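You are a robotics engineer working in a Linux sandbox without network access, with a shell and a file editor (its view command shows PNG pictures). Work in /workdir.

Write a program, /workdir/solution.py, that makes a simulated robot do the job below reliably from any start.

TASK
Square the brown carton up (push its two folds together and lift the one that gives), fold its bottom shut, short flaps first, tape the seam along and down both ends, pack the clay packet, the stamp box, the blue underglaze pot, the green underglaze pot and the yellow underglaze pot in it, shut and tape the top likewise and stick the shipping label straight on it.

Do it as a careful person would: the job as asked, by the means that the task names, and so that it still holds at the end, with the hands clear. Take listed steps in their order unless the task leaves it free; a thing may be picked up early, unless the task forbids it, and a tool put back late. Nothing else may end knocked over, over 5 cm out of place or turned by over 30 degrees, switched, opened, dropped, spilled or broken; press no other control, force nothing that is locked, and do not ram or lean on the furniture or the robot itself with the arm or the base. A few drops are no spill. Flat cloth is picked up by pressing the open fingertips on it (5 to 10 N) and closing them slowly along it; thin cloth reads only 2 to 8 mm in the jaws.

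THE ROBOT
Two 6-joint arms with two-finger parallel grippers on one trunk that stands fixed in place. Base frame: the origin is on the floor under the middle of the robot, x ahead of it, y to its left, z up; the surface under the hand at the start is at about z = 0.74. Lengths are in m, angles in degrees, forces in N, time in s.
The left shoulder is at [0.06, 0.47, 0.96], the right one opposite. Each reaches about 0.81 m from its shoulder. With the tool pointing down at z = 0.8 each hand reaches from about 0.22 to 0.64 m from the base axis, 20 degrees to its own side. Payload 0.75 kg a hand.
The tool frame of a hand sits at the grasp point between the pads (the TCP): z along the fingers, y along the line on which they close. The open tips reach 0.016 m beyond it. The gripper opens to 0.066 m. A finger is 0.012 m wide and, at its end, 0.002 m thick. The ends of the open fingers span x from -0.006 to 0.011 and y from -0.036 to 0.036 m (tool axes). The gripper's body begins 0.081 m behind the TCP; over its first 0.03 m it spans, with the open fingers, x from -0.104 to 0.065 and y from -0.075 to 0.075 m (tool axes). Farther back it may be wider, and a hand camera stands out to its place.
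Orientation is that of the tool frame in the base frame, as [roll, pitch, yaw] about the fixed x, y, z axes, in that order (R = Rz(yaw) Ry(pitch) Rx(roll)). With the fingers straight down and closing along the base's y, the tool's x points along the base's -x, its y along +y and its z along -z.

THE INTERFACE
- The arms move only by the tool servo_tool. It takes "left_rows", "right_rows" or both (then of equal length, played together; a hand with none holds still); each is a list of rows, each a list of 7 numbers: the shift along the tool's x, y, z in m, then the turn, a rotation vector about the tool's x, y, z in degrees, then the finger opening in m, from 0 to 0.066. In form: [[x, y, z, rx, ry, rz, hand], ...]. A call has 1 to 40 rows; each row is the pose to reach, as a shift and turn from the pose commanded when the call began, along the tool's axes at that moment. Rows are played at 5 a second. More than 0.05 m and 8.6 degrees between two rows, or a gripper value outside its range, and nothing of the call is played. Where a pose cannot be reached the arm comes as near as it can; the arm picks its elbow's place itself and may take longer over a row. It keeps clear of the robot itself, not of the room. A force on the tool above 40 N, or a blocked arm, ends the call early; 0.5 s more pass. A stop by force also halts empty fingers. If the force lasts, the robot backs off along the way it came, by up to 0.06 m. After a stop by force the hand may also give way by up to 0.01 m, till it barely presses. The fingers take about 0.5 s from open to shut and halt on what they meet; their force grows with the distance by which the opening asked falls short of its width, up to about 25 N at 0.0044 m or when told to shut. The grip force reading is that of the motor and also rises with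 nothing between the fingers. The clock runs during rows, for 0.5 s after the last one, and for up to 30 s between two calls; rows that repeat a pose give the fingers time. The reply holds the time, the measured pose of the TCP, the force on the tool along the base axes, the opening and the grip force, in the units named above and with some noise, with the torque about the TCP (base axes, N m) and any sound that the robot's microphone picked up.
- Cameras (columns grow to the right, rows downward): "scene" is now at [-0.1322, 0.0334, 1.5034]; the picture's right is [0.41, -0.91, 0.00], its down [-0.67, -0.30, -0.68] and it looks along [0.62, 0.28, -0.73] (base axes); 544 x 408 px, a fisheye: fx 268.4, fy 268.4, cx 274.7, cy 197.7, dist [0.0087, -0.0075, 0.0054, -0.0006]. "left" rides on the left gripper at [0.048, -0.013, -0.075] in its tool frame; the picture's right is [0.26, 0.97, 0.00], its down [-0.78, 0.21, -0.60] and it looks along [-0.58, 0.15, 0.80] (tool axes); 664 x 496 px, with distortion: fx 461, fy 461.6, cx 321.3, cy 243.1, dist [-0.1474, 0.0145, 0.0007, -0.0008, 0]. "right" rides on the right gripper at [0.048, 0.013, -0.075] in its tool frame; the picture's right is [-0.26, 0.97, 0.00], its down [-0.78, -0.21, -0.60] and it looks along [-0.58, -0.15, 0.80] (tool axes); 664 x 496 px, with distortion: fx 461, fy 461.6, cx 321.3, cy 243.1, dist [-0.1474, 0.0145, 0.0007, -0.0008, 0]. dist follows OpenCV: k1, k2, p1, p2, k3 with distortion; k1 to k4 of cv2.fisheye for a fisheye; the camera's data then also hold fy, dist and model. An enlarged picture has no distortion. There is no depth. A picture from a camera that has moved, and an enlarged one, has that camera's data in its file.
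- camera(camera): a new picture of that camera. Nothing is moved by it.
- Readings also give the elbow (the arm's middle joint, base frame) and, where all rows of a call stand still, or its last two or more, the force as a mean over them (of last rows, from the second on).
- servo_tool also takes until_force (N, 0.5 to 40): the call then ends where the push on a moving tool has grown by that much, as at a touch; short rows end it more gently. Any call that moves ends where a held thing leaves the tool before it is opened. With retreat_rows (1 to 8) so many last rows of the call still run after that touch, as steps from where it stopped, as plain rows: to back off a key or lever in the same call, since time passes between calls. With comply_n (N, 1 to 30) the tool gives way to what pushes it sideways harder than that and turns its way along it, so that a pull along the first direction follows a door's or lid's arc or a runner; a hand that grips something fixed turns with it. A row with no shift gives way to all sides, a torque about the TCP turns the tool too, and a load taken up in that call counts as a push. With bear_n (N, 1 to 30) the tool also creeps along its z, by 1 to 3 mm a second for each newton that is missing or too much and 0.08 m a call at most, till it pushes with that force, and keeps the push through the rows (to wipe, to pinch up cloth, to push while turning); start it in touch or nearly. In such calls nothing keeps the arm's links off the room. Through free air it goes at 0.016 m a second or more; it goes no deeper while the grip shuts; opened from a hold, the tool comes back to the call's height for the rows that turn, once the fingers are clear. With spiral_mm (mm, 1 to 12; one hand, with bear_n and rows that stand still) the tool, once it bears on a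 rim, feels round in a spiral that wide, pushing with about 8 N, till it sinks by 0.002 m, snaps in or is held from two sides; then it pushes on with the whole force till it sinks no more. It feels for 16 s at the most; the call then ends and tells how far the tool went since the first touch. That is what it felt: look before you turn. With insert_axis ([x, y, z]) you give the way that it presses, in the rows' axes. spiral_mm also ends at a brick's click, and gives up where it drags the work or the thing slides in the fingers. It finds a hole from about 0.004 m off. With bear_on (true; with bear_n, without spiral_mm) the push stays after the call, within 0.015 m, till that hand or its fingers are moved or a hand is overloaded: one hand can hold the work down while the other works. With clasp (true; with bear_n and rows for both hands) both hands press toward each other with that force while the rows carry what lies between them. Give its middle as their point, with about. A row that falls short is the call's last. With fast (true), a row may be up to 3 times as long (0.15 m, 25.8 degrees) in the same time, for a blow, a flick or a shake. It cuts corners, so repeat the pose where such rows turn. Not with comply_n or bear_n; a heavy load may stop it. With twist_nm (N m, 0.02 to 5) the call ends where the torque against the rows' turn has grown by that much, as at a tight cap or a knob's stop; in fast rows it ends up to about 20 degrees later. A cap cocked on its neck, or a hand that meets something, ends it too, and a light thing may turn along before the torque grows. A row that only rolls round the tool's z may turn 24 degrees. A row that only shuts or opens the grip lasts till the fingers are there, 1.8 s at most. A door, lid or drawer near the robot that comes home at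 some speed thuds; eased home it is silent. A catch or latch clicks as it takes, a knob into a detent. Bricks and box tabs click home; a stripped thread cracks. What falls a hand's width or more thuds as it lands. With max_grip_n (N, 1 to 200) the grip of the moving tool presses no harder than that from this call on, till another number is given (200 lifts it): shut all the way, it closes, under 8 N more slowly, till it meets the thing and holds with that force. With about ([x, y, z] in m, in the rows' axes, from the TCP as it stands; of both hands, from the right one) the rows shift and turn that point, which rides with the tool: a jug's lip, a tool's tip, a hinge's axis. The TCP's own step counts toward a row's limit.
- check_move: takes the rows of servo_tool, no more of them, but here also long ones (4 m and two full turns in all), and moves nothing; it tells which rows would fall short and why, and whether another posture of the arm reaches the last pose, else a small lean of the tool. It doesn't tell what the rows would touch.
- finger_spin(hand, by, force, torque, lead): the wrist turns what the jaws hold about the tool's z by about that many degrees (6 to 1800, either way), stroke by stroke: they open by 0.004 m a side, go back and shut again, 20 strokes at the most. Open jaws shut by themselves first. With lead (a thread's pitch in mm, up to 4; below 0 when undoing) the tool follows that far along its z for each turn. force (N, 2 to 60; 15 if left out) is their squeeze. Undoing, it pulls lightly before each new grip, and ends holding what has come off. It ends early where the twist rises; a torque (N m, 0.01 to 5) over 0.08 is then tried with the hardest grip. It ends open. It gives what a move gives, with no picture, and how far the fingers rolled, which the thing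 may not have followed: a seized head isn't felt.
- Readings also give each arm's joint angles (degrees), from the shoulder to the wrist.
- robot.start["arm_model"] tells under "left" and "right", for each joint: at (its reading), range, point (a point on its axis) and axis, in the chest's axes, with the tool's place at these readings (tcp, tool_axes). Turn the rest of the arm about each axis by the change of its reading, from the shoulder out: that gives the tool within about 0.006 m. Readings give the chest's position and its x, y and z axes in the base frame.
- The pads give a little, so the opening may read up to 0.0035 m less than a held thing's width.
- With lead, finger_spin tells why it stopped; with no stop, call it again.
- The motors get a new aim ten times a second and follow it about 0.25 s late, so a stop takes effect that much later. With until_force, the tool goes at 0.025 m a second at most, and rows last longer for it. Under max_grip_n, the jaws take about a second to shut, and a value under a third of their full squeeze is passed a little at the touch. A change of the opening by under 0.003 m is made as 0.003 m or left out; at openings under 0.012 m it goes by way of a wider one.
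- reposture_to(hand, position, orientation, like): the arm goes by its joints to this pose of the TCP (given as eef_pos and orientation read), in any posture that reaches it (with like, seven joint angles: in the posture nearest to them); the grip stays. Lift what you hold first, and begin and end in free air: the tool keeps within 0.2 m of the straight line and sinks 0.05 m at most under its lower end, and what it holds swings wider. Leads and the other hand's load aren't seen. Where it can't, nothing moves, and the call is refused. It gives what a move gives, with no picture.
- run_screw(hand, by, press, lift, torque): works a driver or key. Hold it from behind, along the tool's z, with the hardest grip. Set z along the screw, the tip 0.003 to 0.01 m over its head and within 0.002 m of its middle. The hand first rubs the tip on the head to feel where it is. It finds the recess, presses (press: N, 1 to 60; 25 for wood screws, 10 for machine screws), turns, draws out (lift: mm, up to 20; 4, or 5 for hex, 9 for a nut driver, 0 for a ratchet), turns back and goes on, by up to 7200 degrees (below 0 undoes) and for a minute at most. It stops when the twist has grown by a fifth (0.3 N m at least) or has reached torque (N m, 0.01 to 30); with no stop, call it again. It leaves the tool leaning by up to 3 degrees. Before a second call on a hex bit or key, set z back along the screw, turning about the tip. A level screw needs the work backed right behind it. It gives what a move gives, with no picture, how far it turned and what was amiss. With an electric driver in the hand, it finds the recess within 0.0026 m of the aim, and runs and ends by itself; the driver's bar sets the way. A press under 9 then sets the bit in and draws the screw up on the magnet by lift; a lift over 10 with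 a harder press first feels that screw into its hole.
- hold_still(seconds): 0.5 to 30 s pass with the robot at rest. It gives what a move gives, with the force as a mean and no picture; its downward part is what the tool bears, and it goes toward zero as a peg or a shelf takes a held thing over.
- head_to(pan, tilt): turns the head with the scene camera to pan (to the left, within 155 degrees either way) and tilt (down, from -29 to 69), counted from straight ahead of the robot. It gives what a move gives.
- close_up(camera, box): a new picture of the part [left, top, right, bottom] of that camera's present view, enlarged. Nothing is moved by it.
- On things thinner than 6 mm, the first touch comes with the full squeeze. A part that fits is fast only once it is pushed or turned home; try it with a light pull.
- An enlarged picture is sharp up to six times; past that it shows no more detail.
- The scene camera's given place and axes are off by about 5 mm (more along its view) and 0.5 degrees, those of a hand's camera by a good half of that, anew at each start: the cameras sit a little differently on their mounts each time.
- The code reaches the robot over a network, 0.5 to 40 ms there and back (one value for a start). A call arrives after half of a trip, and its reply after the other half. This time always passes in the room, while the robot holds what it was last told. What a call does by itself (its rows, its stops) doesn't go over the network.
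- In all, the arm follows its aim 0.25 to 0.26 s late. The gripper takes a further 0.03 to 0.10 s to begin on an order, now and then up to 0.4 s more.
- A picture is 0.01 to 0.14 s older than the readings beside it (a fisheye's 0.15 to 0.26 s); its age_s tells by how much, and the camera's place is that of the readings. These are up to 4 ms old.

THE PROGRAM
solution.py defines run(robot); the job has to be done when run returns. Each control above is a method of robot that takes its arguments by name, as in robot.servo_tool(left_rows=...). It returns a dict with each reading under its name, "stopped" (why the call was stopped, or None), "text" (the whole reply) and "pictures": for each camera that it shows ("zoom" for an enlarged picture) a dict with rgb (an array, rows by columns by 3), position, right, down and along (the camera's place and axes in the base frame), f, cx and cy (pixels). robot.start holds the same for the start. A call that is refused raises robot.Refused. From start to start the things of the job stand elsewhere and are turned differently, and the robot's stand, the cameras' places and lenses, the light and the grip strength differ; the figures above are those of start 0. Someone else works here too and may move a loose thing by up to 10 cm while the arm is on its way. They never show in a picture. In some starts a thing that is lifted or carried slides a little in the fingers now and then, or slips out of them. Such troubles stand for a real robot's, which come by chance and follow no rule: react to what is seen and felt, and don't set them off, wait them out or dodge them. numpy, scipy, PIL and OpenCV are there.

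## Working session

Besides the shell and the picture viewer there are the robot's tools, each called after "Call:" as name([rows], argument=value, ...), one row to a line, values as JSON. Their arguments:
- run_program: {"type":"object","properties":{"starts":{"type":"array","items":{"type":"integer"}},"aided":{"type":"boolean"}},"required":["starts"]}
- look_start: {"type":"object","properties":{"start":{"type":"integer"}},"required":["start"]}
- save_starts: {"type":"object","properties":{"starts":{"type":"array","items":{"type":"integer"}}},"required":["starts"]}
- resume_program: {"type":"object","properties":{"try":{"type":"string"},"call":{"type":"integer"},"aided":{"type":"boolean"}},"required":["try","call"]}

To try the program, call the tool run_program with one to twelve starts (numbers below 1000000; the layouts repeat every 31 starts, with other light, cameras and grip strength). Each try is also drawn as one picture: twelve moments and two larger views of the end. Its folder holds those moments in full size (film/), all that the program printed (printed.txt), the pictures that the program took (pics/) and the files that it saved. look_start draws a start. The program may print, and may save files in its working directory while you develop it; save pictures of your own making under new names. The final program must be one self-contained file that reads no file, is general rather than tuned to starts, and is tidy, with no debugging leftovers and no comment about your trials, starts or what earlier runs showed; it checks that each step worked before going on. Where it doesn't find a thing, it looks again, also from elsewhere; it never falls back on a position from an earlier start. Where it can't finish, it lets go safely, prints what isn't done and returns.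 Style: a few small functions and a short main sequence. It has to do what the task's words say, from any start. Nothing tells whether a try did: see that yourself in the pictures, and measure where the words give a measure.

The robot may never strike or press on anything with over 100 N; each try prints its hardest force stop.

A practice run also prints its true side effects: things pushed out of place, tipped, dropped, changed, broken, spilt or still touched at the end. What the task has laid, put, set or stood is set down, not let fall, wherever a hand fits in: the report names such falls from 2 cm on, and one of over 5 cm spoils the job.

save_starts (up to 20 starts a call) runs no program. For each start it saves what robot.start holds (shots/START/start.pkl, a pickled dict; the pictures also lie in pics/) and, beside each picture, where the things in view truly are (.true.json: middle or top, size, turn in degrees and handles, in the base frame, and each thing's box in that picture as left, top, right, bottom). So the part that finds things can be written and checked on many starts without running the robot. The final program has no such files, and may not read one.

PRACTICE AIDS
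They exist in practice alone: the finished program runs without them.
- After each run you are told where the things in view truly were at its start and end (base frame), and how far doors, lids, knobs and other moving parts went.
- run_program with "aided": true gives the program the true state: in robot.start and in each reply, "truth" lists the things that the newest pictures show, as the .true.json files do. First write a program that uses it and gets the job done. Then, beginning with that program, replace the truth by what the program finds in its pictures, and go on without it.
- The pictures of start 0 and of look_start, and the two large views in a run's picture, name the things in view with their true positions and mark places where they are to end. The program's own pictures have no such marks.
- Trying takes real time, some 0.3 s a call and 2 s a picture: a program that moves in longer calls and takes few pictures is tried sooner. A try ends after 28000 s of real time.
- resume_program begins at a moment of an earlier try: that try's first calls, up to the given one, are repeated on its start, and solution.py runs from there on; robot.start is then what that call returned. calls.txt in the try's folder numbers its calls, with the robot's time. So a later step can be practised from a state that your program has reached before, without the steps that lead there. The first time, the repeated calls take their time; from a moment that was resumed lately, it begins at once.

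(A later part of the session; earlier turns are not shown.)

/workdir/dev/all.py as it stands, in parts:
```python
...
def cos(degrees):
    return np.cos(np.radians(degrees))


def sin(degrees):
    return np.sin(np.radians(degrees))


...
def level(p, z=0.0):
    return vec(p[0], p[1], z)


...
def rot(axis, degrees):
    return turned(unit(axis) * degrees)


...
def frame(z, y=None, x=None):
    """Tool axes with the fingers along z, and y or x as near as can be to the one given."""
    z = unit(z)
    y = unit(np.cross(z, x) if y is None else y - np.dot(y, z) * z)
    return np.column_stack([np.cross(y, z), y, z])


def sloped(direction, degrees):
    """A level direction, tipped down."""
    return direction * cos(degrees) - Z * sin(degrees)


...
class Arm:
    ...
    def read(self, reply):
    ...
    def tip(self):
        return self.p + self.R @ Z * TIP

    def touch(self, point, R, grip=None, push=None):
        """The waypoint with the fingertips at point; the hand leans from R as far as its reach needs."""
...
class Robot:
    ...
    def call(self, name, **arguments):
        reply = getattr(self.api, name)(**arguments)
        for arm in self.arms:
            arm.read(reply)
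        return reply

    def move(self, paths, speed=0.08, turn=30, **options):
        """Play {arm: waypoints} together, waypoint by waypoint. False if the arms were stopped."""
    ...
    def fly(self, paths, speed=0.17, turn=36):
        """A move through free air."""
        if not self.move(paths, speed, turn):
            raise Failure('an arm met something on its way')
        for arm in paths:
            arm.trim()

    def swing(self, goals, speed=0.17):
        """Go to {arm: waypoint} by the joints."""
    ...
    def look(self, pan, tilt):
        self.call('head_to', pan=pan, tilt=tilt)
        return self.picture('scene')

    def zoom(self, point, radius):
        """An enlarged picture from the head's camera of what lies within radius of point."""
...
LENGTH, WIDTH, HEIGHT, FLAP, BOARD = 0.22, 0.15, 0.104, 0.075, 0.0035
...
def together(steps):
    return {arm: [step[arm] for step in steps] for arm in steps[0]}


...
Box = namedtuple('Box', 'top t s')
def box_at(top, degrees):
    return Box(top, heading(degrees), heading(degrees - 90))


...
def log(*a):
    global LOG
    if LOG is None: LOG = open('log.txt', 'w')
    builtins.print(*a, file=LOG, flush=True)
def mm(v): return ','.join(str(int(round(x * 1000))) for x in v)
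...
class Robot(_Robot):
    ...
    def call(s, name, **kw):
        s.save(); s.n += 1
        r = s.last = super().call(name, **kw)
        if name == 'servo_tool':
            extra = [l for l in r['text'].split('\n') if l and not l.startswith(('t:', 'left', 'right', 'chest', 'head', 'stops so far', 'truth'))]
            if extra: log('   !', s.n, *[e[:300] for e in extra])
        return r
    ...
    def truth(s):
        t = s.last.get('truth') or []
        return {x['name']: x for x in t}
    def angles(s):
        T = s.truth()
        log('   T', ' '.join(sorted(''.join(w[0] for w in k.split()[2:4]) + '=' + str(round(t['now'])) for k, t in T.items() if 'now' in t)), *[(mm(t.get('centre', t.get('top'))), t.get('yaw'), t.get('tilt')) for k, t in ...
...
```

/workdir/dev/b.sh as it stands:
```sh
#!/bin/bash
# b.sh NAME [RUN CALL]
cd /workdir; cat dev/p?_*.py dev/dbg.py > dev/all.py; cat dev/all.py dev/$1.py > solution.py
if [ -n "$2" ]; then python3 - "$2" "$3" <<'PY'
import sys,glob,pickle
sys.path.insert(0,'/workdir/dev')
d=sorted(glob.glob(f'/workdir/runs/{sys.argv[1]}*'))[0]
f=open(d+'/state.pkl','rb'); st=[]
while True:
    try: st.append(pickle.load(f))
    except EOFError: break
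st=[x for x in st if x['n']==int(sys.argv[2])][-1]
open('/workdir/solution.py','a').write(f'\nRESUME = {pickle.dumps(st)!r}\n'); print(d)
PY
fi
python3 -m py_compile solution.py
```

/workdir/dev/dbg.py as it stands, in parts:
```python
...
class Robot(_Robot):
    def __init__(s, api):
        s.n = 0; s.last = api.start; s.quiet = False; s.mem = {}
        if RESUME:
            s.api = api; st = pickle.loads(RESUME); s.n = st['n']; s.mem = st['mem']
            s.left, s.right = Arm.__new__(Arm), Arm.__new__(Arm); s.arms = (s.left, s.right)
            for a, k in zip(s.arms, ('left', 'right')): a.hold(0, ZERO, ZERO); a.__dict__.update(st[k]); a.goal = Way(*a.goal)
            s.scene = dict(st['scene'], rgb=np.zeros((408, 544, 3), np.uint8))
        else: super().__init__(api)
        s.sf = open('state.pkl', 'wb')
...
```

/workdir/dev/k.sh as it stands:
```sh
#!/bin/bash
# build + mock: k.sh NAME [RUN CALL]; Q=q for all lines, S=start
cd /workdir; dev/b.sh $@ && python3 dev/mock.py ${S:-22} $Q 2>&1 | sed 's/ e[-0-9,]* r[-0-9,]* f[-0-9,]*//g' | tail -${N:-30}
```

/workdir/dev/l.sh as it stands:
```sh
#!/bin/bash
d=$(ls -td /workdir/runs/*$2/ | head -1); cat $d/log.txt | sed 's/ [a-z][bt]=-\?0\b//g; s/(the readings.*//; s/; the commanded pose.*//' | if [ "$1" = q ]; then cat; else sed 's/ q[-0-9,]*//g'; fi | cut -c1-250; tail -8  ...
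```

```bash
cd /workdir; dev/l.sh; python3 dev/m.py - 3 420 zoom left right
```

```text
-1 near 122,-7 far -102,0 140,-1,41 31,95,-2 -138,1,46 30,89,33
   T bb=-92 bw=87 fb=-83 lb=-1 lw=93 rw=93 ('422,-88,921', -16.0, None)
-8 near 119,-2 far -105,4 123,0,41 32,95,-5 -123,4,44 31,90,31
   T bb=-92 bw=96 fb=-83 lb=2 lw=84 rb=2 rw=84 ('415,-82,921', -17.0, None)
0 near 117,-3 far -107,2 119,-2,40 33,94,-6 -119,1,40 32,90,30
   T bb=-92 bw=97 fb=-82 lb=3 lw=83 rb=6 rw=83 ('415,-83,921', -17.0, None)
5 near 116,-5 far -108,0 117,-3,41 33,94,-8 -116,0,40 32,90,29
   T bb=-92 bw=98 fb=-82 lb=5 lw=82 rb=8 rw=82 ('415,-84,921', -16.0, None)
10 near 114,-12 far -110,-1 114,-4,46 34,94,-8 -114,-2,45 33,90,28
   T bb=-92 bw=99 fb=-82 lb=7 lw=81 rb=9 rw=81 ('394,-163,874', -15.0, 90) ('413,-89,923', -15.0, None)
15 near 114,-19 far -107,16 110,-4,47 34,94,-9 -111,-3,41 34,90,28
   T bb=-91 bw=105 fb=-82 lb=8 lw=75 rb=10 rw=75 ('395,-158,871', -9.0, 90)
20 near 109,-69 far -95,20 103,-4,45 34,93,-10 -102,0,42 33,91,27
   T bb=-91 bw=119 fb=-82 lb=6 lw=61 rb=7 rw=61 ('386,-179,872', 6.0, 90)
26 near 104,-92 far -88,22 96,-2,46 34,93,-11 -96,1,44 33,91,26
   T bb=-91 bw=126 fb=-82 lb=5 lw=54 rb=6 rw=54 ('382,-189,872', 13.0, 90)
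32 near 101,-103 far -83,23 92,-1,42 34,93,-11 -91,0,44 33,91,25
   T bb=-91 bw=130 fb=-82 lb=5 lw=50 rb=6 rw=50 ('380,-194,871', 17.0, 90)
40 near 98,-109 far -81,24 88,-3,37 35,93,-12 -87,-1,38 33,91,23
   T bb=-91 bw=132 fb=-82 lb=5 lw=48 rb=7 rw=48 ('379,-196,871', 19.0, 90)
/workdir/runs/035_start22 6
```

View /workdir/tmp/m.png

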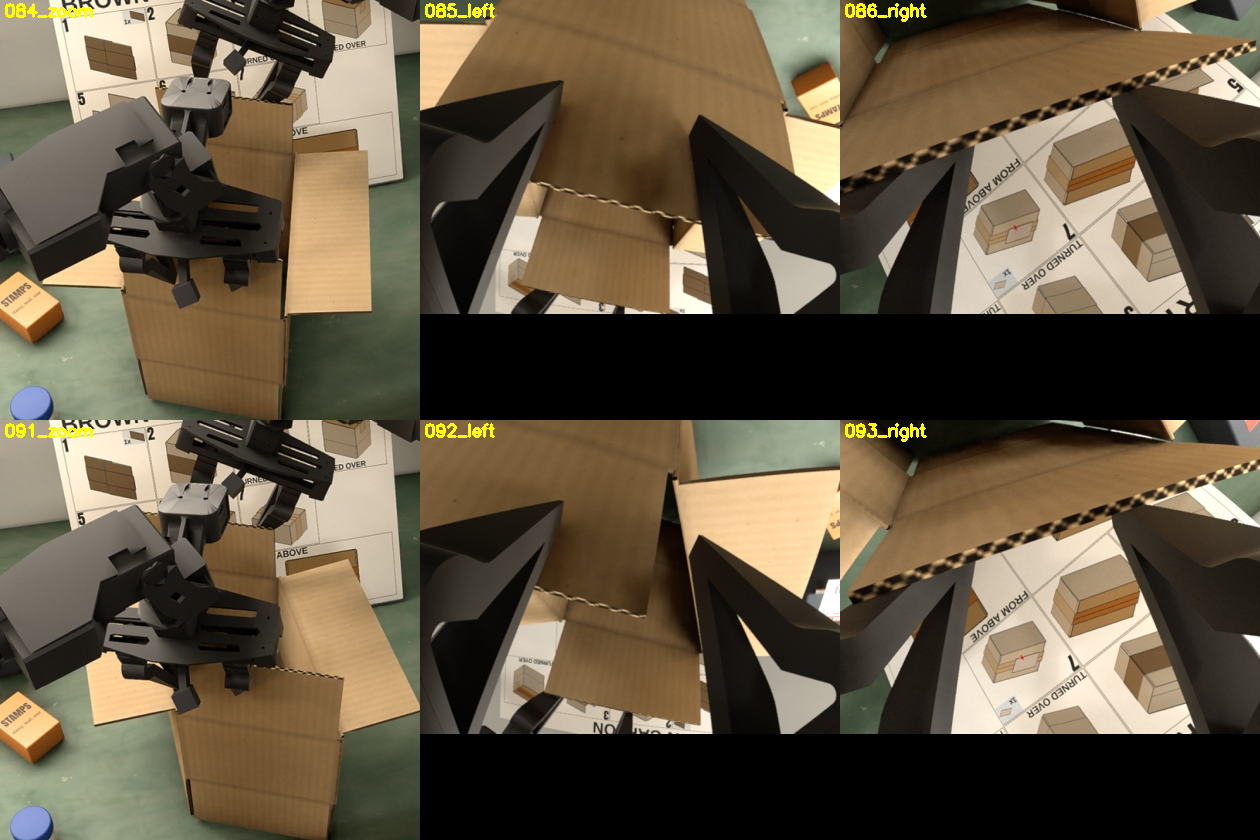

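```bash
cd /workdir
cat > dev/e8.py <<'E'
def main(b):
    box=Box(*b.mem['box']); b.look(-12,48); b.quiet=True; L,R=b.arms
    def st(k):
        T=b.truth(); f=lambda n:mm([(np.array(T[n]['centre'])-box.top)@a for a in(box.t,box.s)]) if n in T else '-'
        log(k,'near',f('brown carton left wall'),'far',f('brown carton right wall'),*[mm([(a.tip()-box.top)@x for x in(box.t,box.s,Z)]) for a in b.arms]); b.angles()
    def S(aL,aR,r,gap,F=1,e=68):
        out={}
        for arm,a in zip(b.arms,(aL,aR)):
            inw=-box.t*arm.sign; n=Z*sin(a)-inw*cos(a)
            p=box.top-Z*.004-inw*(LENGTH/2-BOARD)+(Z*cos(a)+inw*sin(a))*r+n*gap+inw*.017
            out[arm]=arm.touch(p,frame(sloped(-box.s*arm.sign,e),x=Z),.034,-n*F)
        return out
    b.swing(S(0,0,.11,.017,0)); b.fly(S(0,0,.055,.017,0)); b.zoom(box.top,.2); st(-1)
    for a in (0,10,20,35,50):
        b.move(S(a,a,.055,.004),.06); st(a)
    b.zoom(box.top,.2)
    b.move(together([S(a,50,r,.004,2) for a,r in((70,.05),(90,.045),(120,.04))]),.06); st(120); b.zoom(box.top,.2)
    b.move(together([S(120,a,r,.004,2) for a,r in((70,.045),(90,.04),(120,.04))]),.06); st(120)
    b.move(together([S(a,a,.04,g,4,72) for a,g in((145,.008),(165,.012))]),.06); b.call('hold_still',seconds=8); st(165); b.zoom(box.top,.2)
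    b.move(together([S(a,a,r,.012,0) for a,r in((140,.04),(105,.035),(40,.05),(10,.1))]),.06); st(0); b.zoom(box.top,.2)
E
dev/k.sh e8 034 58
```

```text
/workdir/runs/034_start22
   ! jump 61 right 0 31,40,45,9,76,50 27,8,90,27,68,24
```

Call:
resume_program(try="runs/034_start22", call=58, aided=true)

```text
start 22: the program ran to its end; ended at 141 s after 19 calls; force stops 0; side effects: none; picture: runs/036_start22/film.png
truly, at the start (base frame, m): brown carton middle [0.429, -0.042, 0.742], turned -90.0 degrees; clay packet middle [0.393, 0.279, 0.759], turned 7.0 degrees; brown carton inside top [0.38, -0.042, 0.818], turned -90.0 degrees; stamp box middle [0.492, 0.137, 0.756], turned -51.0 degrees; blue underglaze pot middle [0.34, 0.128, 0.763], turned -78.0 degrees; green underglaze pot middle [0.501, 0.263, 0.763], turned 10.0 degrees; yellow underglaze pot middle [0.318, 0.215, 0.763], turned 116.0 degrees; shipping label middle [0.613, 0.182, 0.815], turned -79.0 degrees; brown carton left bottom flap middle [0.339, -0.007, 0.748], turned to 0.0 degrees (shut 90.0, open 0.0); brown carton front bottom flap middle [0.335, -0.042, 0.742], turned to 0.0 degrees (shut 90.0, open 0.0); label feeder middle [0.639, 0.186, 0.777], turned -79.0 degrees; brown carton left wall middle [0.429, -0.007, 0.748], turned to 2.0 degrees (shut 90.0, open 0.0); brown carton back bottom flap middle [0.335, -0.192, 0.751], turned to 0.0 degrees (shut 90.0, open 0.0); brown carton left top flap middle [0.519, -0.007, 0.748], turned to 0.0 degrees (shut 90.0, open 0.0); brown carton back wall middle [0.429, -0.192, 0.751], turned to 178.0 degrees (shut 90.0, open 0.0); middle mould piece middle [0.5, 0.579, 0.779], turned -85.0 degrees
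truly, at the end (base frame, m): brown carton middle [0.373, -0.159, 0.871], turned 4.0 degrees; clay packet middle [0.393, 0.279, 0.759], turned 7.0 degrees; brown carton inside top [0.369, -0.082, 0.921], turned 4.0 degrees; stamp box middle [0.492, 0.137, 0.756], turned -51.0 degrees; blue underglaze pot middle [0.34, 0.128, 0.763], turned -78.0 degrees; green underglaze pot middle [0.501, 0.263, 0.763], turned 10.0 degrees; yellow underglaze pot middle [0.318, 0.215, 0.763], turned 116.0 degrees; shipping label middle [0.613, 0.182, 0.815], turned -79.0 degrees; brown carton right bottom flap middle [0.494, -0.076, 0.961], turned to -0.8 degrees (shut 90.0, open 0.0); brown carton left bottom flap middle [0.268, -0.089, 0.961], turned to -4.0 degrees (shut 90.0, open 0.0); brown carton back bottom flap middle [0.389, 0.032, 0.926], turned to -91.3 degrees (shut 90.0, open 0.0); brown carton front bottom flap middle [0.376, -0.197, 0.932], turned to -82.2 degrees (shut 90.0, open 0.0); brown carton back wall middle [0.391, -0.006, 0.871], turned to 100.6 degrees (shut 90.0, open 0.0); brown carton left wall middle [0.271, -0.089, 0.871], turned to 79.4 degrees (shut 90.0, open 0.0); brown carton right wall middle [0.494, -0.076, 0.871], turned to 79.4 degrees (shut 90.0, open 0.0); brown carton back top flap middle [0.391, -0.007, 0.778], turned to 1.5 degrees (shut 90.0, open 0.0)
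truly, parts that move: brown carton left bottom flap turns from 90 (shut) to 0 (open) degrees: 0 at the start, -4.1 to 0 on the way, -4 at the end; brown carton front bottom flap turns from 90 (shut) to 0 (open) degrees: 0 at the start, -138.2 to 1 on the way, -82.2 at the end; brown carton left wall turns from 90 (shut) to 0 (open) degrees: 2 at the start, 2 to 98.4 on the way, 79.4 at the end; brown carton back bottom flap turns from 90 (shut) to 0 (open) degrees: 0 at the start, -152.1 to 17.6 on the way, -91.3 at the end; brown carton left top flap turns from 90 (shut) to 0 (open) degrees: 0 at the start, 0 to 0.1 on the way, 0.1 at the end; brown carton back wall turns from 90 (shut) to 0 (open) degrees: 178 at the start, 81.6 to 178 on the way, 100.6 at the end; brown carton right wall turns from 90 (shut) to 0 (open) degrees: 89.6 at the start, 78.6 to 98.4 on the way, 79.4 at the end; brown carton right bottom flap turns from 90 (shut) to 0 (open) degrees: -0 at the start, -10.7 to 2.1 on the way, -0.8 at the end
```

```bash
cd /workdir; dev/l.sh; python3 dev/m.py - 3 420 zoom
```

```text
   ! jump 61 right 0 31,40,45,9,76,50 27,8,90,27,68,24
-1 near 121,-44 far -86,40 108,0,53 -104,4,57
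   T bb=-91 bw=83 fb=-82 lb=-4 lw=97 rb=-2 rw=97 ('426,-159,871', 4.0, 90) ('421,-82,921', 4.0, None)
0 near 124,-46 far -83,40 90,3,52 -95,-1,48
   T bb=-91 bw=86 fb=-82 lb=-4 lw=94 rb=1 rw=94 ('420,-160,871', 4.0, 90) ('414,-83,921', 4.0, None)
10 near 129,-47 far -78,38 81,2,50 -85,-1,47
   T bb=-91 bw=89 fb=-82 lb=-4 lw=91 rb=1 rw=91 ('411,-160,871', 4.0, 90) ('405,-84,921', 4.0, None)
20 near 132,-49 far -74,37 72,2,48 -77,-2,46
   T bb=-91 bw=93 fb=-82 lb=-4 lw=87 rb=1 rw=87 ('402,-161,871', 4.0, 90) ('396,-84,921', 4.0, None)
35 near 140,-51 far -67,34 59,2,42 -64,-1,40
   T bb=-91 bw=98 fb=-82 lb=-4 lw=82 rb=2 rw=82 ('388,-161,871', 4.0, 90) ('382,-84,921', 4.0, None)
50 near 147,-51 far -61,30 48,2,33 -53,-2,32
   T bb=-91 bw=101 fb=-82 lb=-4 lw=79 rb=2 rw=79 ('375,-160,871', 4.0, 90) ('370,-83,921', 4.0, None)
120 near 147,-51 far -60,31 55,-2,-24 -60,0,23
   T bb=-91 bw=101 fb=-82 lb=-4 lw=79 rb=2 rw=79 ('375,-160,871', 4.0, 90) ('370,-83,921', 4.0, None)
120 near 149,-52 far -60,30 55,-2,-32 -59,-4,-19
   T bb=-91 bw=101 fb=-82 lb=-4 lw=79 rb=1 rw=79 ('373,-160,871', 4.0, 90) ('368,-83,921', 4.0, None)
165 near 146,-49 far -63,31 74,-6,-43 -84,-2,-22
   T bb=-91 bt=1 bw=101 fb=-82 lb=-4 lw=79 rb=-11 rw=79 ('377,-159,875', 3.0, 90) ('374,-83,925', 3.0, None)
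0 near 150,-51 far -58,31 83,1,91 -87,-3,97
   T bb=-91 bt=2 bw=101 fb=-82 lb=-4 lw=79 rb=-1 rw=79 ('373,-159,871', 4.0, 90) ('369,-82,921', 4.0, None)
/workdir/runs/036_start22 6
```

View /workdir/tmp/m.png

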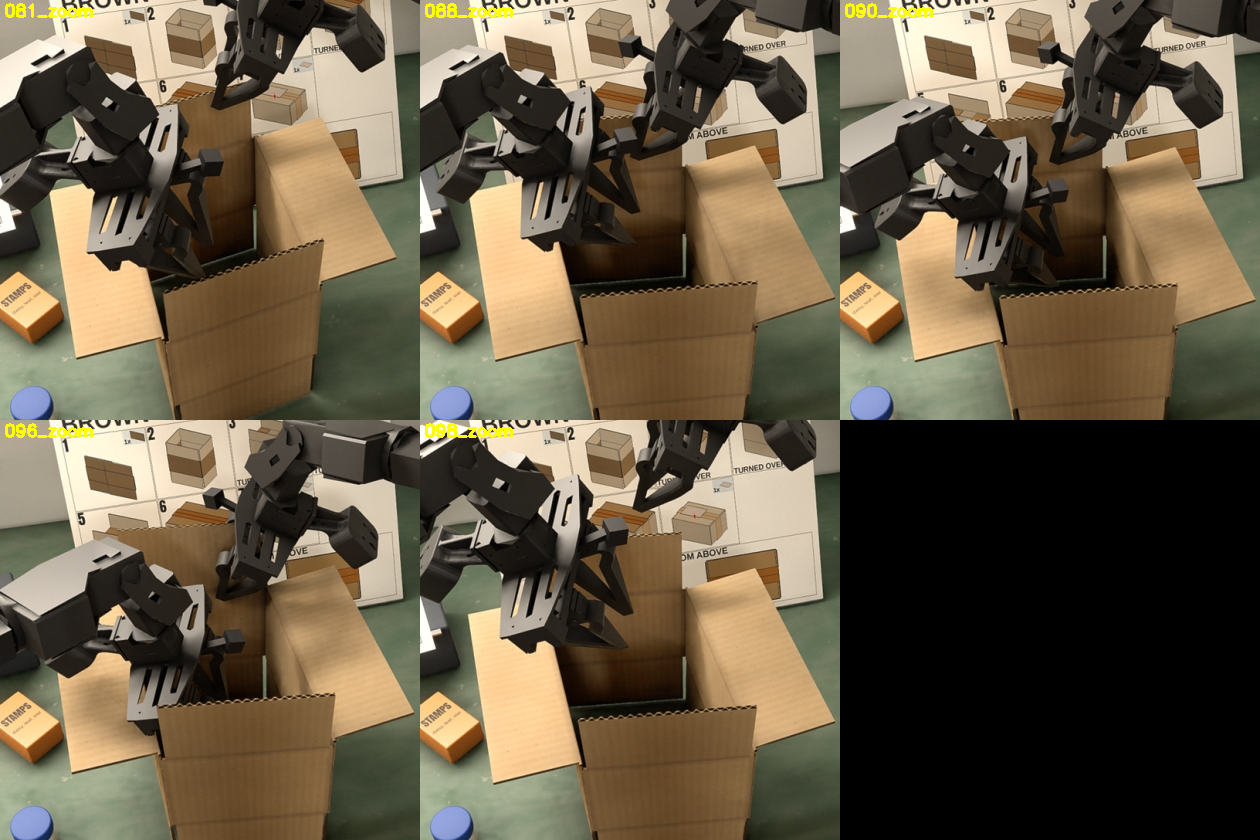

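```bash
cd /workdir; sed -i 's/a.goal = Way(\*a.goal)$/a.goal = Way(*a.goal); a.goal_q = a.q/' dev/dbg.py; sed -i 's/b.swing(S(0,0,.11,.017,0));/b.fly({a:Way(a.goal.p+Z*.02) for a in b.arms}); b.fly(S(0,0,.12,.017,0));/' dev/e8.py; Q=q dev/k.sh e8 034 58
```

```text
/workdir/runs/034_start22
0 near - far - 86,4,55 -90,1,59
10 near - far - 78,5,50 -80,1,59
20 near - far - 69,5,48 -71,1,57
35 near - far - 54,4,47 -58,0,50
50 near - far - 43,4,37 -48,0,41
120 near - far - 57,-2,-26 -62,1,25
120 near - far - 56,-3,-15 -59,-6,-25
165 near - far - 77,-10,-40 -86,-8,-37
0 near - far - 84,0,111 -89,-2,100
```

Call:
resume_program(try="runs/034_start22", call=58, aided=true)

```text
start 22: the program ran to its end; ended at 140 s after 20 calls; force stops 0; side effects: none; picture: runs/037_start22/film.png
truly, at the start (base frame, m): brown carton middle [0.429, -0.042, 0.742], turned -90.0 degrees; clay packet middle [0.393, 0.279, 0.759], turned 7.0 degrees; brown carton inside top [0.38, -0.042, 0.818], turned -90.0 degrees; stamp box middle [0.492, 0.137, 0.756], turned -51.0 degrees; blue underglaze pot middle [0.34, 0.128, 0.763], turned -78.0 degrees; green underglaze pot middle [0.501, 0.263, 0.763], turned 10.0 degrees; yellow underglaze pot middle [0.318, 0.215, 0.763], turned 116.0 degrees; shipping label middle [0.613, 0.182, 0.815], turned -79.0 degrees; brown carton left bottom flap middle [0.339, -0.007, 0.748], turned to 0.0 degrees (shut 90.0, open 0.0); brown carton front bottom flap middle [0.335, -0.042, 0.742], turned to 0.0 degrees (shut 90.0, open 0.0); label feeder middle [0.639, 0.186, 0.777], turned -79.0 degrees; brown carton left wall middle [0.429, -0.007, 0.748], turned to 2.0 degrees (shut 90.0, open 0.0); brown carton back bottom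 flap middle [0.335, -0.192, 0.751], turned to 0.0 degrees (shut 90.0, open 0.0); brown carton left top flap middle [0.519, -0.007, 0.748], turned to 0.0 degrees (shut 90.0, open 0.0); brown carton back wall middle [0.429, -0.192, 0.751], turned to 178.0 degrees (shut 90.0, open 0.0); middle mould piece middle [0.5, 0.579, 0.779], turned -85.0 degrees
truly, at the end (base frame, m): brown carton middle [0.358, -0.15, 0.871], turned -10.0 degrees; clay packet middle [0.393, 0.279, 0.759], turned 7.0 degrees; brown carton inside top [0.372, -0.075, 0.921], turned -10.0 degrees; stamp box middle [0.492, 0.137, 0.756], turned -51.0 degrees; blue underglaze pot middle [0.34, 0.128, 0.763], turned -78.0 degrees; green underglaze pot middle [0.501, 0.263, 0.763], turned 10.0 degrees; yellow underglaze pot middle [0.318, 0.215, 0.763], turned 116.0 degrees; shipping label middle [0.613, 0.182, 0.815], turned -79.0 degrees; brown carton right bottom flap middle [0.491, -0.097, 0.961], turned to -4.4 degrees (shut 90.0, open 0.0); brown carton left bottom flap middle [0.277, -0.058, 0.96], turned to 12.8 degrees (shut 90.0, open 0.0); brown carton back bottom flap middle [0.406, 0.036, 0.926], turned to -91.2 degrees (shut 90.0, open 0.0); brown carton front bottom flap middle [0.351, -0.187, 0.932], turned to -82.2 degrees (shut 90.0, open 0.0); brown carton back wall middle [0.399, -0.002, 0.871], turned to 95.4 degrees (shut 90.0, open 0.0); brown carton left wall middle [0.268, -0.056, 0.871], turned to 84.6 degrees (shut 90.0, open 0.0); brown carton right wall middle [0.488, -0.096, 0.871], turned to 84.6 degrees (shut 90.0, open 0.0); brown carton left top flap middle [0.268, -0.056, 0.782], turned to 0.1 degrees (shut 90.0, open 0.0)
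truly, parts that move: brown carton left bottom flap turns from 90 (shut) to 0 (open) degrees: 0 at the start, -1 to 40.2 on the way, 12.8 at the end; brown carton front bottom flap turns from 90 (shut) to 0 (open) degrees: 0 at the start, -82.6 to 0 on the way, -82.2 at the end; brown carton left wall turns from 90 (shut) to 0 (open) degrees: 2 at the start, 2 to 92.8 on the way, 84.6 at the end; brown carton back bottom flap turns from 90 (shut) to 0 (open) degrees: 0 at the start, -91.7 to 0 on the way, -91.2 at the end; brown carton left top flap turns from 90 (shut) to 0 (open) degrees: 0 at the start, 0 to 0.1 on the way, 0.1 at the end; brown carton back wall turns from 90 (shut) to 0 (open) degrees: 178 at the start, 87.2 to 178 on the way, 95.4 at the end; brown carton right bottom flap turns from 90 (shut) to 0 (open) degrees: -0 at the start, -17.9 to 1.7 on the way, -4.4 at the end; brown carton right wall turns from 90 (shut) to 0 (open) degrees: 92.8 at the start, 84.5 to 92.8 on the way, 84.6 at the end
```

```bash
cd /workdir; dev/l.sh; python3 dev/m.py - 3 420 zoom
```

```text
-1 near 122,-9 far -102,-4 106,-4,77 -108,1,53
   T bb=-92 bw=87 fb=-83 lb=-1 lw=93 rw=93 ('399,-165,871', -16.0, 90) ('421,-91,921', -16.0, None)
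0 near 138,-8 far -84,-2 86,0,64 -89,2,45
   T bb=-92 bw=87 fb=-83 lb=40 lw=93 rw=93 ('384,-159,884', -16.0, 90) ('399,-83,933', -16.0, None)
10 near 145,-11 far -78,12 83,4,29 -80,1,45
   T bb=-91 bw=88 fb=-82 lb=13 lw=92 rb=-1 rw=92 ('383,-153,871', -12.0, 90) ('399,-78,921', -12.0, None)
20 near 145,-11 far -78,12 72,6,25 -70,1,43
   T bb=-91 bw=88 fb=-82 lb=13 lw=92 rb=-1 rw=92 ('383,-153,871', -12.0, 90) ('399,-78,921', -12.0, None)
35 near 150,-12 far -73,11 59,4,22 -59,1,38
   T bb=-91 bt=1 bw=92 fb=-82 lb=13 lw=88 rb=1 rw=88 ('374,-150,871', -12.0, 90) ('390,-75,921', -12.0, None)
50 near 160,-12 far -62,10 50,4,10 -49,0,30
   T bb=-91 bt=1 bw=93 fb=-82 lb=13 lw=87 rb=2 rw=87 ('361,-147,871', -12.0, 90) ('378,-72,921', -12.0, None)
120 near 160,-12 far -62,10 60,2,-47 -54,2,21
   T bb=-91 bt=1 bw=93 fb=-82 lb=13 lw=87 rb=2 rw=87 ('361,-147,871', -12.0, 90) ('378,-72,921', -12.0, None)
120 near 160,-12 far -63,10 59,4,-55 -57,2,-8
   T bb=-91 bt=1 bw=94 fb=-82 lb=13 lw=86 rw=86 ('362,-147,873', -12.0, 90) ('379,-72,923', -12.0, None)
165 near 161,-16 far -61,13 76,2,-65 -80,2,-13
   T bb=-91 bt=2 bw=96 lb=6 lw=84 rb=-18 rw=84 ('360,-148,872', -10.0, 90) ('375,-73,922', -10.0, None)
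0 near 163,-20 far -59,10 83,1,69 -82,0,95
   T bb=-91 bw=95 fb=-82 lb=13 lw=85 rb=-4 rw=85 ('358,-150,871', -10.0, 90) ('372,-75,921', -10.0, None)
/workdir/runs/037_start22 6
```

View /workdir/tmp/m.png

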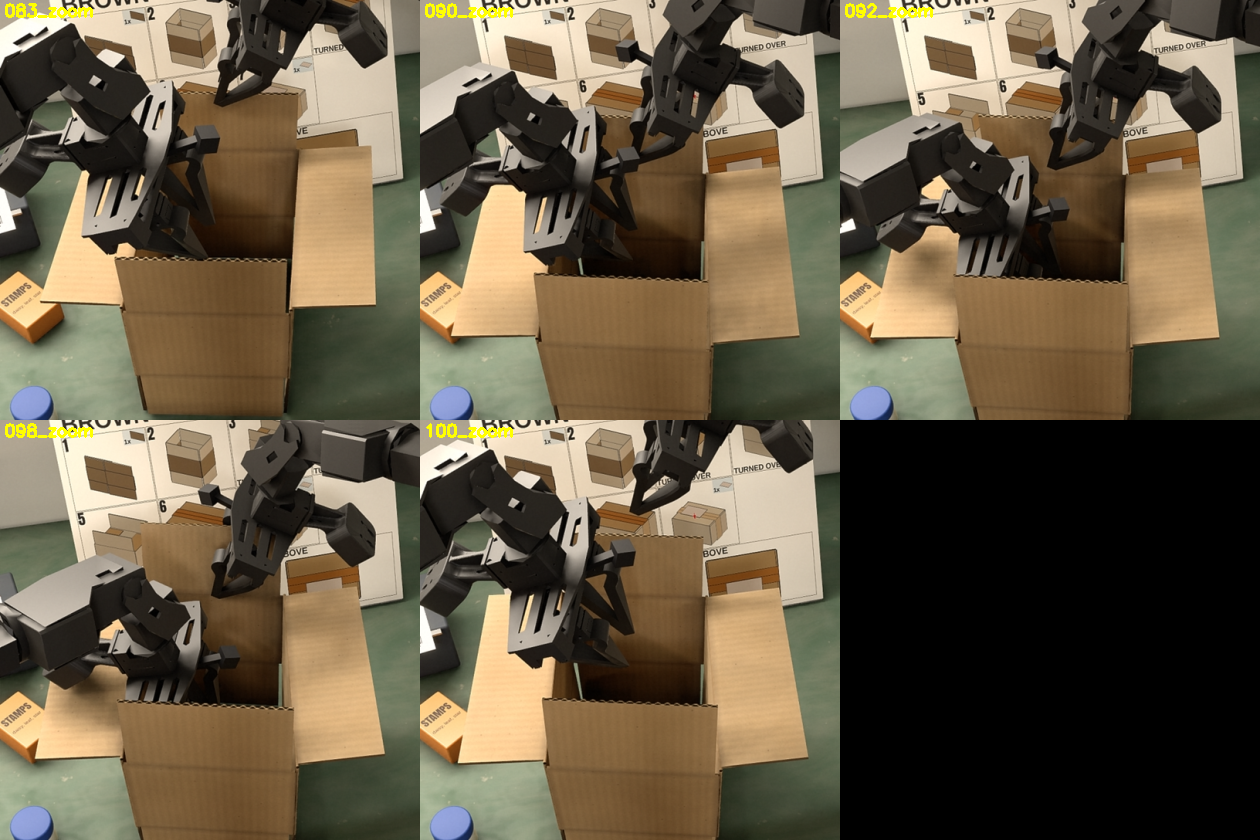

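```bash
cd /workdir
python3 - <<'E'
s=open('dev/e8.py').read()
s=s.replace("box=Box(*b.mem['box']); b.look(-12,48);","b.look(-12,48); T=b.truth()['brown carton inside']; box=box_at(level(T['top'],.927),T['yaw']+180);")
s=s.replace("F=1,e=68):","F=1,e=68,w=.034):").replace("(LENGTH/2-BOARD)","LENGTH/2").replace("inw*.017","inw*w/2").replace("x=Z),.034,","x=Z),w,")
s=s.replace("b.fly(S(0,0,.12,.017,0)); b.fly(S(0,0,.055,.017,0));","b.fly(S(0,0,.12,.03,0,w=.06)); b.fly(S(0,0,.055,.03,0,w=.06)); b.fly(S(0,0,.055,.017,0));")
open('dev/e8.py','w').write(s)
E
dev/b.sh e8 034 58
```

```text
/workdir/runs/034_start22
```

Call:
resume_program(try="runs/034_start22", call=58, aided=true)

```text
start 22: the program ran to its end; ended at 142 s after 21 calls; force stops 0; side effects: none; picture: runs/038_start22/film.png
truly, at the start (base frame, m): brown carton middle [0.429, -0.042, 0.742], turned -90.0 degrees; clay packet middle [0.393, 0.279, 0.759], turned 7.0 degrees; brown carton inside top [0.38, -0.042, 0.818], turned -90.0 degrees; stamp box middle [0.492, 0.137, 0.756], turned -51.0 degrees; blue underglaze pot middle [0.34, 0.128, 0.763], turned -78.0 degrees; green underglaze pot middle [0.501, 0.263, 0.763], turned 10.0 degrees; yellow underglaze pot middle [0.318, 0.215, 0.763], turned 116.0 degrees; shipping label middle [0.613, 0.182, 0.815], turned -79.0 degrees; brown carton left bottom flap middle [0.339, -0.007, 0.748], turned to 0.0 degrees (shut 90.0, open 0.0); brown carton front bottom flap middle [0.335, -0.042, 0.742], turned to 0.0 degrees (shut 90.0, open 0.0); label feeder middle [0.639, 0.186, 0.777], turned -79.0 degrees; brown carton left wall middle [0.429, -0.007, 0.748], turned to 2.0 degrees (shut 90.0, open 0.0); brown carton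 back bottom flap middle [0.335, -0.192, 0.751], turned to 0.0 degrees (shut 90.0, open 0.0); brown carton left top flap middle [0.519, -0.007, 0.748], turned to 0.0 degrees (shut 90.0, open 0.0); brown carton back wall middle [0.429, -0.192, 0.751], turned to 178.0 degrees (shut 90.0, open 0.0); middle mould piece middle [0.5, 0.579, 0.779], turned -85.0 degrees
truly, at the end (base frame, m): brown carton middle [0.39, -0.159, 0.871], turned -18.0 degrees; clay packet middle [0.393, 0.279, 0.759], turned 7.0 degrees; brown carton inside top [0.415, -0.087, 0.921], turned -18.0 degrees; stamp box middle [0.492, 0.137, 0.756], turned -51.0 degrees; blue underglaze pot middle [0.34, 0.128, 0.763], turned -78.0 degrees; green underglaze pot middle [0.501, 0.263, 0.763], turned 10.0 degrees; yellow underglaze pot middle [0.318, 0.215, 0.763], turned 116.0 degrees; shipping label middle [0.613, 0.182, 0.815], turned -79.0 degrees; brown carton left bottom flap middle [0.347, -0.066, 0.923], turned to 89.9 degrees (shut 90.0, open 0.0); brown carton right bottom flap middle [0.488, -0.109, 0.927], turned to 84.7 degrees (shut 90.0, open 0.0); brown carton left wall middle [0.312, -0.052, 0.871], turned to 87.4 degrees (shut 90.0, open 0.0); brown carton front bottom flap middle [0.379, -0.195, 0.932], turned to -82.4 degrees (shut 90.0, open 0.0); brown carton back bottom flap middle [0.457, 0.021, 0.926], turned to -91.4 degrees (shut 90.0, open 0.0); brown carton right wall middle [0.524, -0.123, 0.871], turned to 87.4 degrees (shut 90.0, open 0.0); brown carton back wall middle [0.445, -0.016, 0.871], turned to 92.6 degrees (shut 90.0, open 0.0); brown carton left top flap middle [0.312, -0.052, 0.782], turned to 0.1 degrees (shut 90.0, open 0.0)
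truly, parts that move: brown carton left bottom flap turns from 90 (shut) to 0 (open) degrees: 0 at the start, -1 to 147.5 on the way, 89.9 at the end; brown carton front bottom flap turns from 90 (shut) to 0 (open) degrees: 0 at the start, -82.6 to 0 on the way, -82.4 at the end; brown carton left wall turns from 90 (shut) to 0 (open) degrees: 2 at the start, 2 to 92.8 on the way, 87.4 at the end; brown carton back bottom flap turns from 90 (shut) to 0 (open) degrees: 0 at the start, -91.7 to 0 on the way, -91.4 at the end; brown carton left top flap turns from 90 (shut) to 0 (open) degrees: 0 at the start, 0 to 0.1 on the way, 0.1 at the end; brown carton back wall turns from 90 (shut) to 0 (open) degrees: 178 at the start, 87.2 to 178 on the way, 92.6 at the end; brown carton right bottom flap turns from 90 (shut) to 0 (open) degrees: -0 at the start, -0 to 141.3 on the way, 84.7 at the end; brown carton right wall turns from 90 (shut) to 0 (open) degrees: 92.8 at the start, 87 to 92.8 on the way, 87.4 at the end
```

```bash
cd /workdir; dev/l.sh | sed 's/ [bf]b=-[89].//g'
```

```text
-1 near 116,0 far -109,-1 110,-2,51 -109,1,48
   T bw=87 lb=-1 lw=93 rw=93 ('400,-162,871', -16.0, 90) ('422,-88,921', -16.0, None)
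0 near 112,1 far -112,-1 95,4,50 -97,0,48
   T bw=89 lb=2 lw=91 rb=2 rw=91 ('402,-162,872', -17.0, 90) ('424,-88,921', -17.0, None)
10 near 111,-2 far -113,-3 90,-1,49 -92,-3,47
   T bw=90 lb=6 lw=90 rb=7 rw=90 ('401,-165,871', -16.0, 90) ('422,-91,921', -16.0, None)
20 near 109,-3 far -114,-6 85,-3,49 -88,-7,47
   T bw=90 lb=11 lw=90 rb=12 rw=90 ('400,-167,871', -17.0, 90) ('422,-94,922', -17.0, None)
35 near 108,-7 far -116,-9 75,-7,47 -79,-8,43
   T bw=92 lb=21 lw=88 rb=24 rw=88 ('399,-170,871', -17.0, 90) ('421,-97,921', -17.0, None)
50 near 108,-6 far -116,-8 61,-6,40 -66,-7,35
   T bw=92 lb=40 lw=88 rb=39 rw=88 ('399,-169,871', -17.0, 90) ('421,-96,921', -17.0, None)
120 near 114,3 far -109,-4 55,1,-14 -67,-1,31
   T bw=93 lb=114 lw=87 rb=36 rw=87 ('393,-160,871', -17.0, 90) ('416,-87,921', -17.0, None)
120 near 113,2 far -111,-3 57,1,-23 -54,2,-14
   T bw=93 lb=125 lw=87 rb=98 rw=87 ('395,-160,871', -17.0, 90) ('418,-87,921', -17.0, None)
165 near 113,2 far -111,-3 69,1,-36 -69,1,-38
   T bw=93 lb=148 lw=87 rb=141 rw=87 ('395,-161,871', -17.0, 90) ('418,-87,921', -17.0, None)
0 near 116,4 far -108,-6 85,3,87 -86,-2,98
   T bw=93 lb=90 lw=87 rb=85 rw=87 ('390,-159,871', -18.0, 90) ('415,-87,921', -18.0, None)
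```

```bash
cd /workdir
cat > dev/e9.py <<'E'
def main(b):
    b.look(-12,48); T=b.truth()['brown carton inside']; box=box_at(level(T['top'],.927),T['yaw']+180); L,R=b.arms; b.quiet=True
    def S(aL,aR,r,gap,F=1,e=72,w=.034,tilt=0):
        out={}
        for arm,a in zip(b.arms,(aL,aR)):
            inw=-box.t*arm.sign; n=Z*sin(a)-inw*cos(a)
            p=box.top-Z*.004-inw*LENGTH/2+(Z*cos(a)+inw*sin(a))*r+n*gap+inw*w/2
            out[arm]=arm.touch(p,rot(np.cross(inw,Z),-tilt)@frame(sloped(-box.s*arm.sign,e),x=Z),w,-n*F)
        return out
    b.move(together([S(a,a,r,g,F,w=.01,tilt=k) for a,r,g,F,k in((60,.04,.01,0,0),(100,.04,.006,2,0),(145,.04,.005,4,5),(170,.04,.003,6,12))]),.06); b.call('hold_still',seconds=8); b.angles()
    b.move(together([S(a,a,r,.012,0,w=.01) for a,r in((140,.04),(105,.035),(40,.06))]),.06); b.angles()
    def H(a,r,gap,e,w,F=0):
        out={}
        for arm in b.arms:
            inw=-box.s*arm.sign; n=Z*sin(a)-inw*cos(a); up=sloped(inw,e-90)
            p=box.top-inw*WIDTH/2+(Z*cos(a)+inw*sin(a))*r+n*gap+up*w/2
            out[arm]=arm.touch(p,frame(sloped(inw,e),x=box.t),w,-n*F)
        return out
    b.fly(together([H(0,.08,0,60,.06),H(-60,.12,0,35,.06),H(-87,.105,.025,15,.06),H(-87,.055,.025,15,.06)])); b.zoom(box.top,.28); b.angles()
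    for k in ((-85,.055,.004,15,.04,0),(-60,.055,.004,18,.04,1),(-30,.055,.004,24,.04,2),(0,.055,.004,30,.035,2),(30,.055,.004,40,.02,3),(60,.052,.004,48,0,4),(92,.048,.004,52,0,8)):
        b.move(H(*k),.06); b.angles()
    b.call('hold_still',seconds=8); b.angles(); b.zoom(box.top,.22); b.mem['box']=tuple(box)
E
dev/k.sh e9 038 79
```

```text
/workdir/runs/038_start22
Traceback (most recent call last):
  File "/workdir/dev/mock.py", line 34, in <module>
    g['run'](Api())
    ~~~~~~~~^^^^^^^
  File "/workdir/solution.py", line 468, in run
    try: main(b)
         ~~~~^^^
  File "/workdir/solution.py", line 472, in main
    b.look(-12,48); T=b.truth()['brown carton inside']; box=box_at(level(T['top'],.927),T['yaw']+180); L,R=b.arms; b.quiet=True
                      ~~~~~~~~~^^^^^^^^^^^^^^^^^^^^^^^
KeyError: 'brown carton inside'
```

Call:
resume_program(try="runs/038_start22", call=79, aided=true)

```text
start 22: the program ran to its end; ended at 180 s after 16 calls; force stops 0; side effects: carton is still touched; carton back is still touched; carton back bottom is still touched; carton front bottom is still touched; picture: runs/039_start22/film.png
truly, at the start (base frame, m): brown carton middle [0.429, -0.042, 0.742], turned -90.0 degrees; clay packet middle [0.393, 0.279, 0.759], turned 7.0 degrees; brown carton inside top [0.38, -0.042, 0.818], turned -90.0 degrees; stamp box middle [0.492, 0.137, 0.756], turned -51.0 degrees; blue underglaze pot middle [0.34, 0.128, 0.763], turned -78.0 degrees; green underglaze pot middle [0.501, 0.263, 0.763], turned 10.0 degrees; yellow underglaze pot middle [0.318, 0.215, 0.763], turned 116.0 degrees; shipping label middle [0.613, 0.182, 0.815], turned -79.0 degrees; brown carton left bottom flap middle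 [0.339, -0.007, 0.748], turned to 0.0 degrees (shut 90.0, open 0.0); brown carton front bottom flap middle [0.335, -0.042, 0.742], turned to 0.0 degrees (shut 90.0, open 0.0); label feeder middle [0.639, 0.186, 0.777], turned -79.0 degrees; brown carton left wall middle [0.429, -0.007, 0.748], turned to 2.0 degrees (shut 90.0, open 0.0); brown carton back bottom flap middle [0.335, -0.192, 0.751], turned to 0.0 degrees (shut 90.0, open 0.0); brown carton left top flap middle [0.519, -0.007, 0.748], turned to 0.0 degrees (shut 90.0, open 0.0); brown carton back wall middle [0.429, -0.192, 0.751], turned to 178.0 degrees (shut 90.0, open 0.0); middle mould piece middle [0.5, 0.579, 0.779], turned -85.0 degrees
truly, at the end (base frame, m): brown carton middle [0.411, -0.14, 0.871], turned -24.0 degrees; clay packet middle [0.393, 0.279, 0.759], turned 7.0 degrees; brown carton inside top [0.443, -0.069, 0.919], turned -24.0 degrees; stamp box middle [0.492, 0.137, 0.756], turned -51.0 degrees; blue underglaze pot middle [0.34, 0.128, 0.763], turned -78.0 degrees; green underglaze pot middle [0.501, 0.263, 0.763], turned 10.0 degrees; yellow underglaze pot middle [0.318, 0.215, 0.763], turned 116.0 degrees; shipping label middle [0.613, 0.182, 0.815], turned -79.0 degrees; brown carton back bottom flap middle [0.49, 0.022, 0.951], turned to -40.3 degrees (shut 90.0, open 0.0); brown carton front bottom flap middle [0.401, -0.163, 0.955], turned to -44.1 degrees (shut 90.0, open 0.0); brown carton back wall middle [0.479, -0.003, 0.867], turned to 92.6 degrees (shut 90.0, open 0.0); brown carton right bottom flap middle [0.514, -0.099, 0.916], turned to 97.3 degrees (shut 90.0, open 0.0); brown carton left bottom flap middle [0.377, -0.042, 0.918], turned to 95.3 degrees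 (shut 90.0, open 0.0); brown carton right wall middle [0.547, -0.117, 0.869], turned to 87.4 degrees (shut 90.0, open 0.0); brown carton back top flap middle [0.473, -0.016, 0.776], turned to 18.5 degrees (shut 90.0, open 0.0); brown carton left wall middle [0.343, -0.026, 0.869], turned to 87.4 degrees (shut 90.0, open 0.0)
truly, parts that move: brown carton left bottom flap turns from 90 (shut) to 0 (open) degrees: 0 at the start, -1 to 157.4 on the way, 95.3 at the end; brown carton front bottom flap turns from 90 (shut) to 0 (open) degrees: 0 at the start, -82.6 to 0 on the way, -44.1 at the end; brown carton left wall turns from 90 (shut) to 0 (open) degrees: 2 at the start, 2 to 92.8 on the way, 87.4 at the end; brown carton back bottom flap turns from 90 (shut) to 0 (open) degrees: 0 at the start, -91.7 to 0 on the way, -40.3 at the end; brown carton left top flap turns from 90 (shut) to 0 (open) degrees: 0 at the start, 0 to 0.1 on the way, 0.1 at the end; brown carton back wall turns from 90 (shut) to 0 (open) degrees: 178 at the start, 87.2 to 178 on the way, 92.6 at the end; brown carton right bottom flap turns from 90 (shut) to 0 (open) degrees: -0 at the start, -0 to 161.8 on the way, 97.3 at the end; brown carton right wall turns from 90 (shut) to 0 (open) degrees: 92.8 at the start, 87 to 92.8 on the way, 87.4 at the end
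```

```bash
cd /workdir; dev/l.sh ; python3 dev/m.py - 2 500 zoom
```

```text
   T bw=92 fb=-82 lb=157 lw=88 rb=162 rw=88 ('390,-157,873', -19.0, 90) ('413,-84,923', -19.0, None)
   T bb=-91 bw=92 fb=-82 lb=96 lw=88 rb=98 rw=88 ('383,-156,871', -20.0, 90) ('409,-84,921', -20.0, None)
   T bb=-91 bt=1 bw=92 fb=-82 ft=1 lb=96 lw=88 rb=98 ('383,-156,871', -20.0, 90) ('409,-84,921', -20.0, None)
   T bb=-91 bt=1 bw=92 fb=-82 ft=1 lb=96 lw=88 rb=98 ('383,-156,871', -20.0, 90) ('409,-84,921', -20.0, None)
   T bb=-77 bt=1 bw=92 fb=-69 lb=96 lw=88 rb=98 rw=88 ('385,-158,876', -20.0, 91) ('410,-84,925', -20.0, None)
   T bb=-70 bt=1 bw=93 fb=-64 lb=95 lw=87 rb=98 rw=87 ('386,-150,901', -19.0, 90) ('409,-76,950', -19.0, None)
   T bb=-66 bt=1 bw=93 fb=-61 lb=95 lw=87 rb=97 rw=87 ('382,-156,926', -20.0, 91) ('406,-82,974', -20.0, None)
   T bb=-51 bt=1 bw=93 fb=-61 lb=95 lw=87 rb=97 rw=87 ('395,-150,922', -23.0, 94) ('424,-75,966', -23.0, None)
   T bb=-36 bt=1 bw=93 fb=-57 ft=1 lb=95 rb=97 rw=87 ('404,-146,899', -24.0, 98) ('437,-70,937', -24.0, None)
   T bb=-41 bt=18 bw=93 fb=-44 lb=95 lw=87 rb=97 rw=87 ('411,-141,871', -24.0, 91) ('442,-69,919', -24.0, None)
   T bb=-40 bt=18 bw=93 fb=-44 lb=95 lw=87 rb=97 rw=87 ('411,-140,871', -24.0, 92) ('443,-69,919', -24.0, None)
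/workdir/runs/039_start22 4
```

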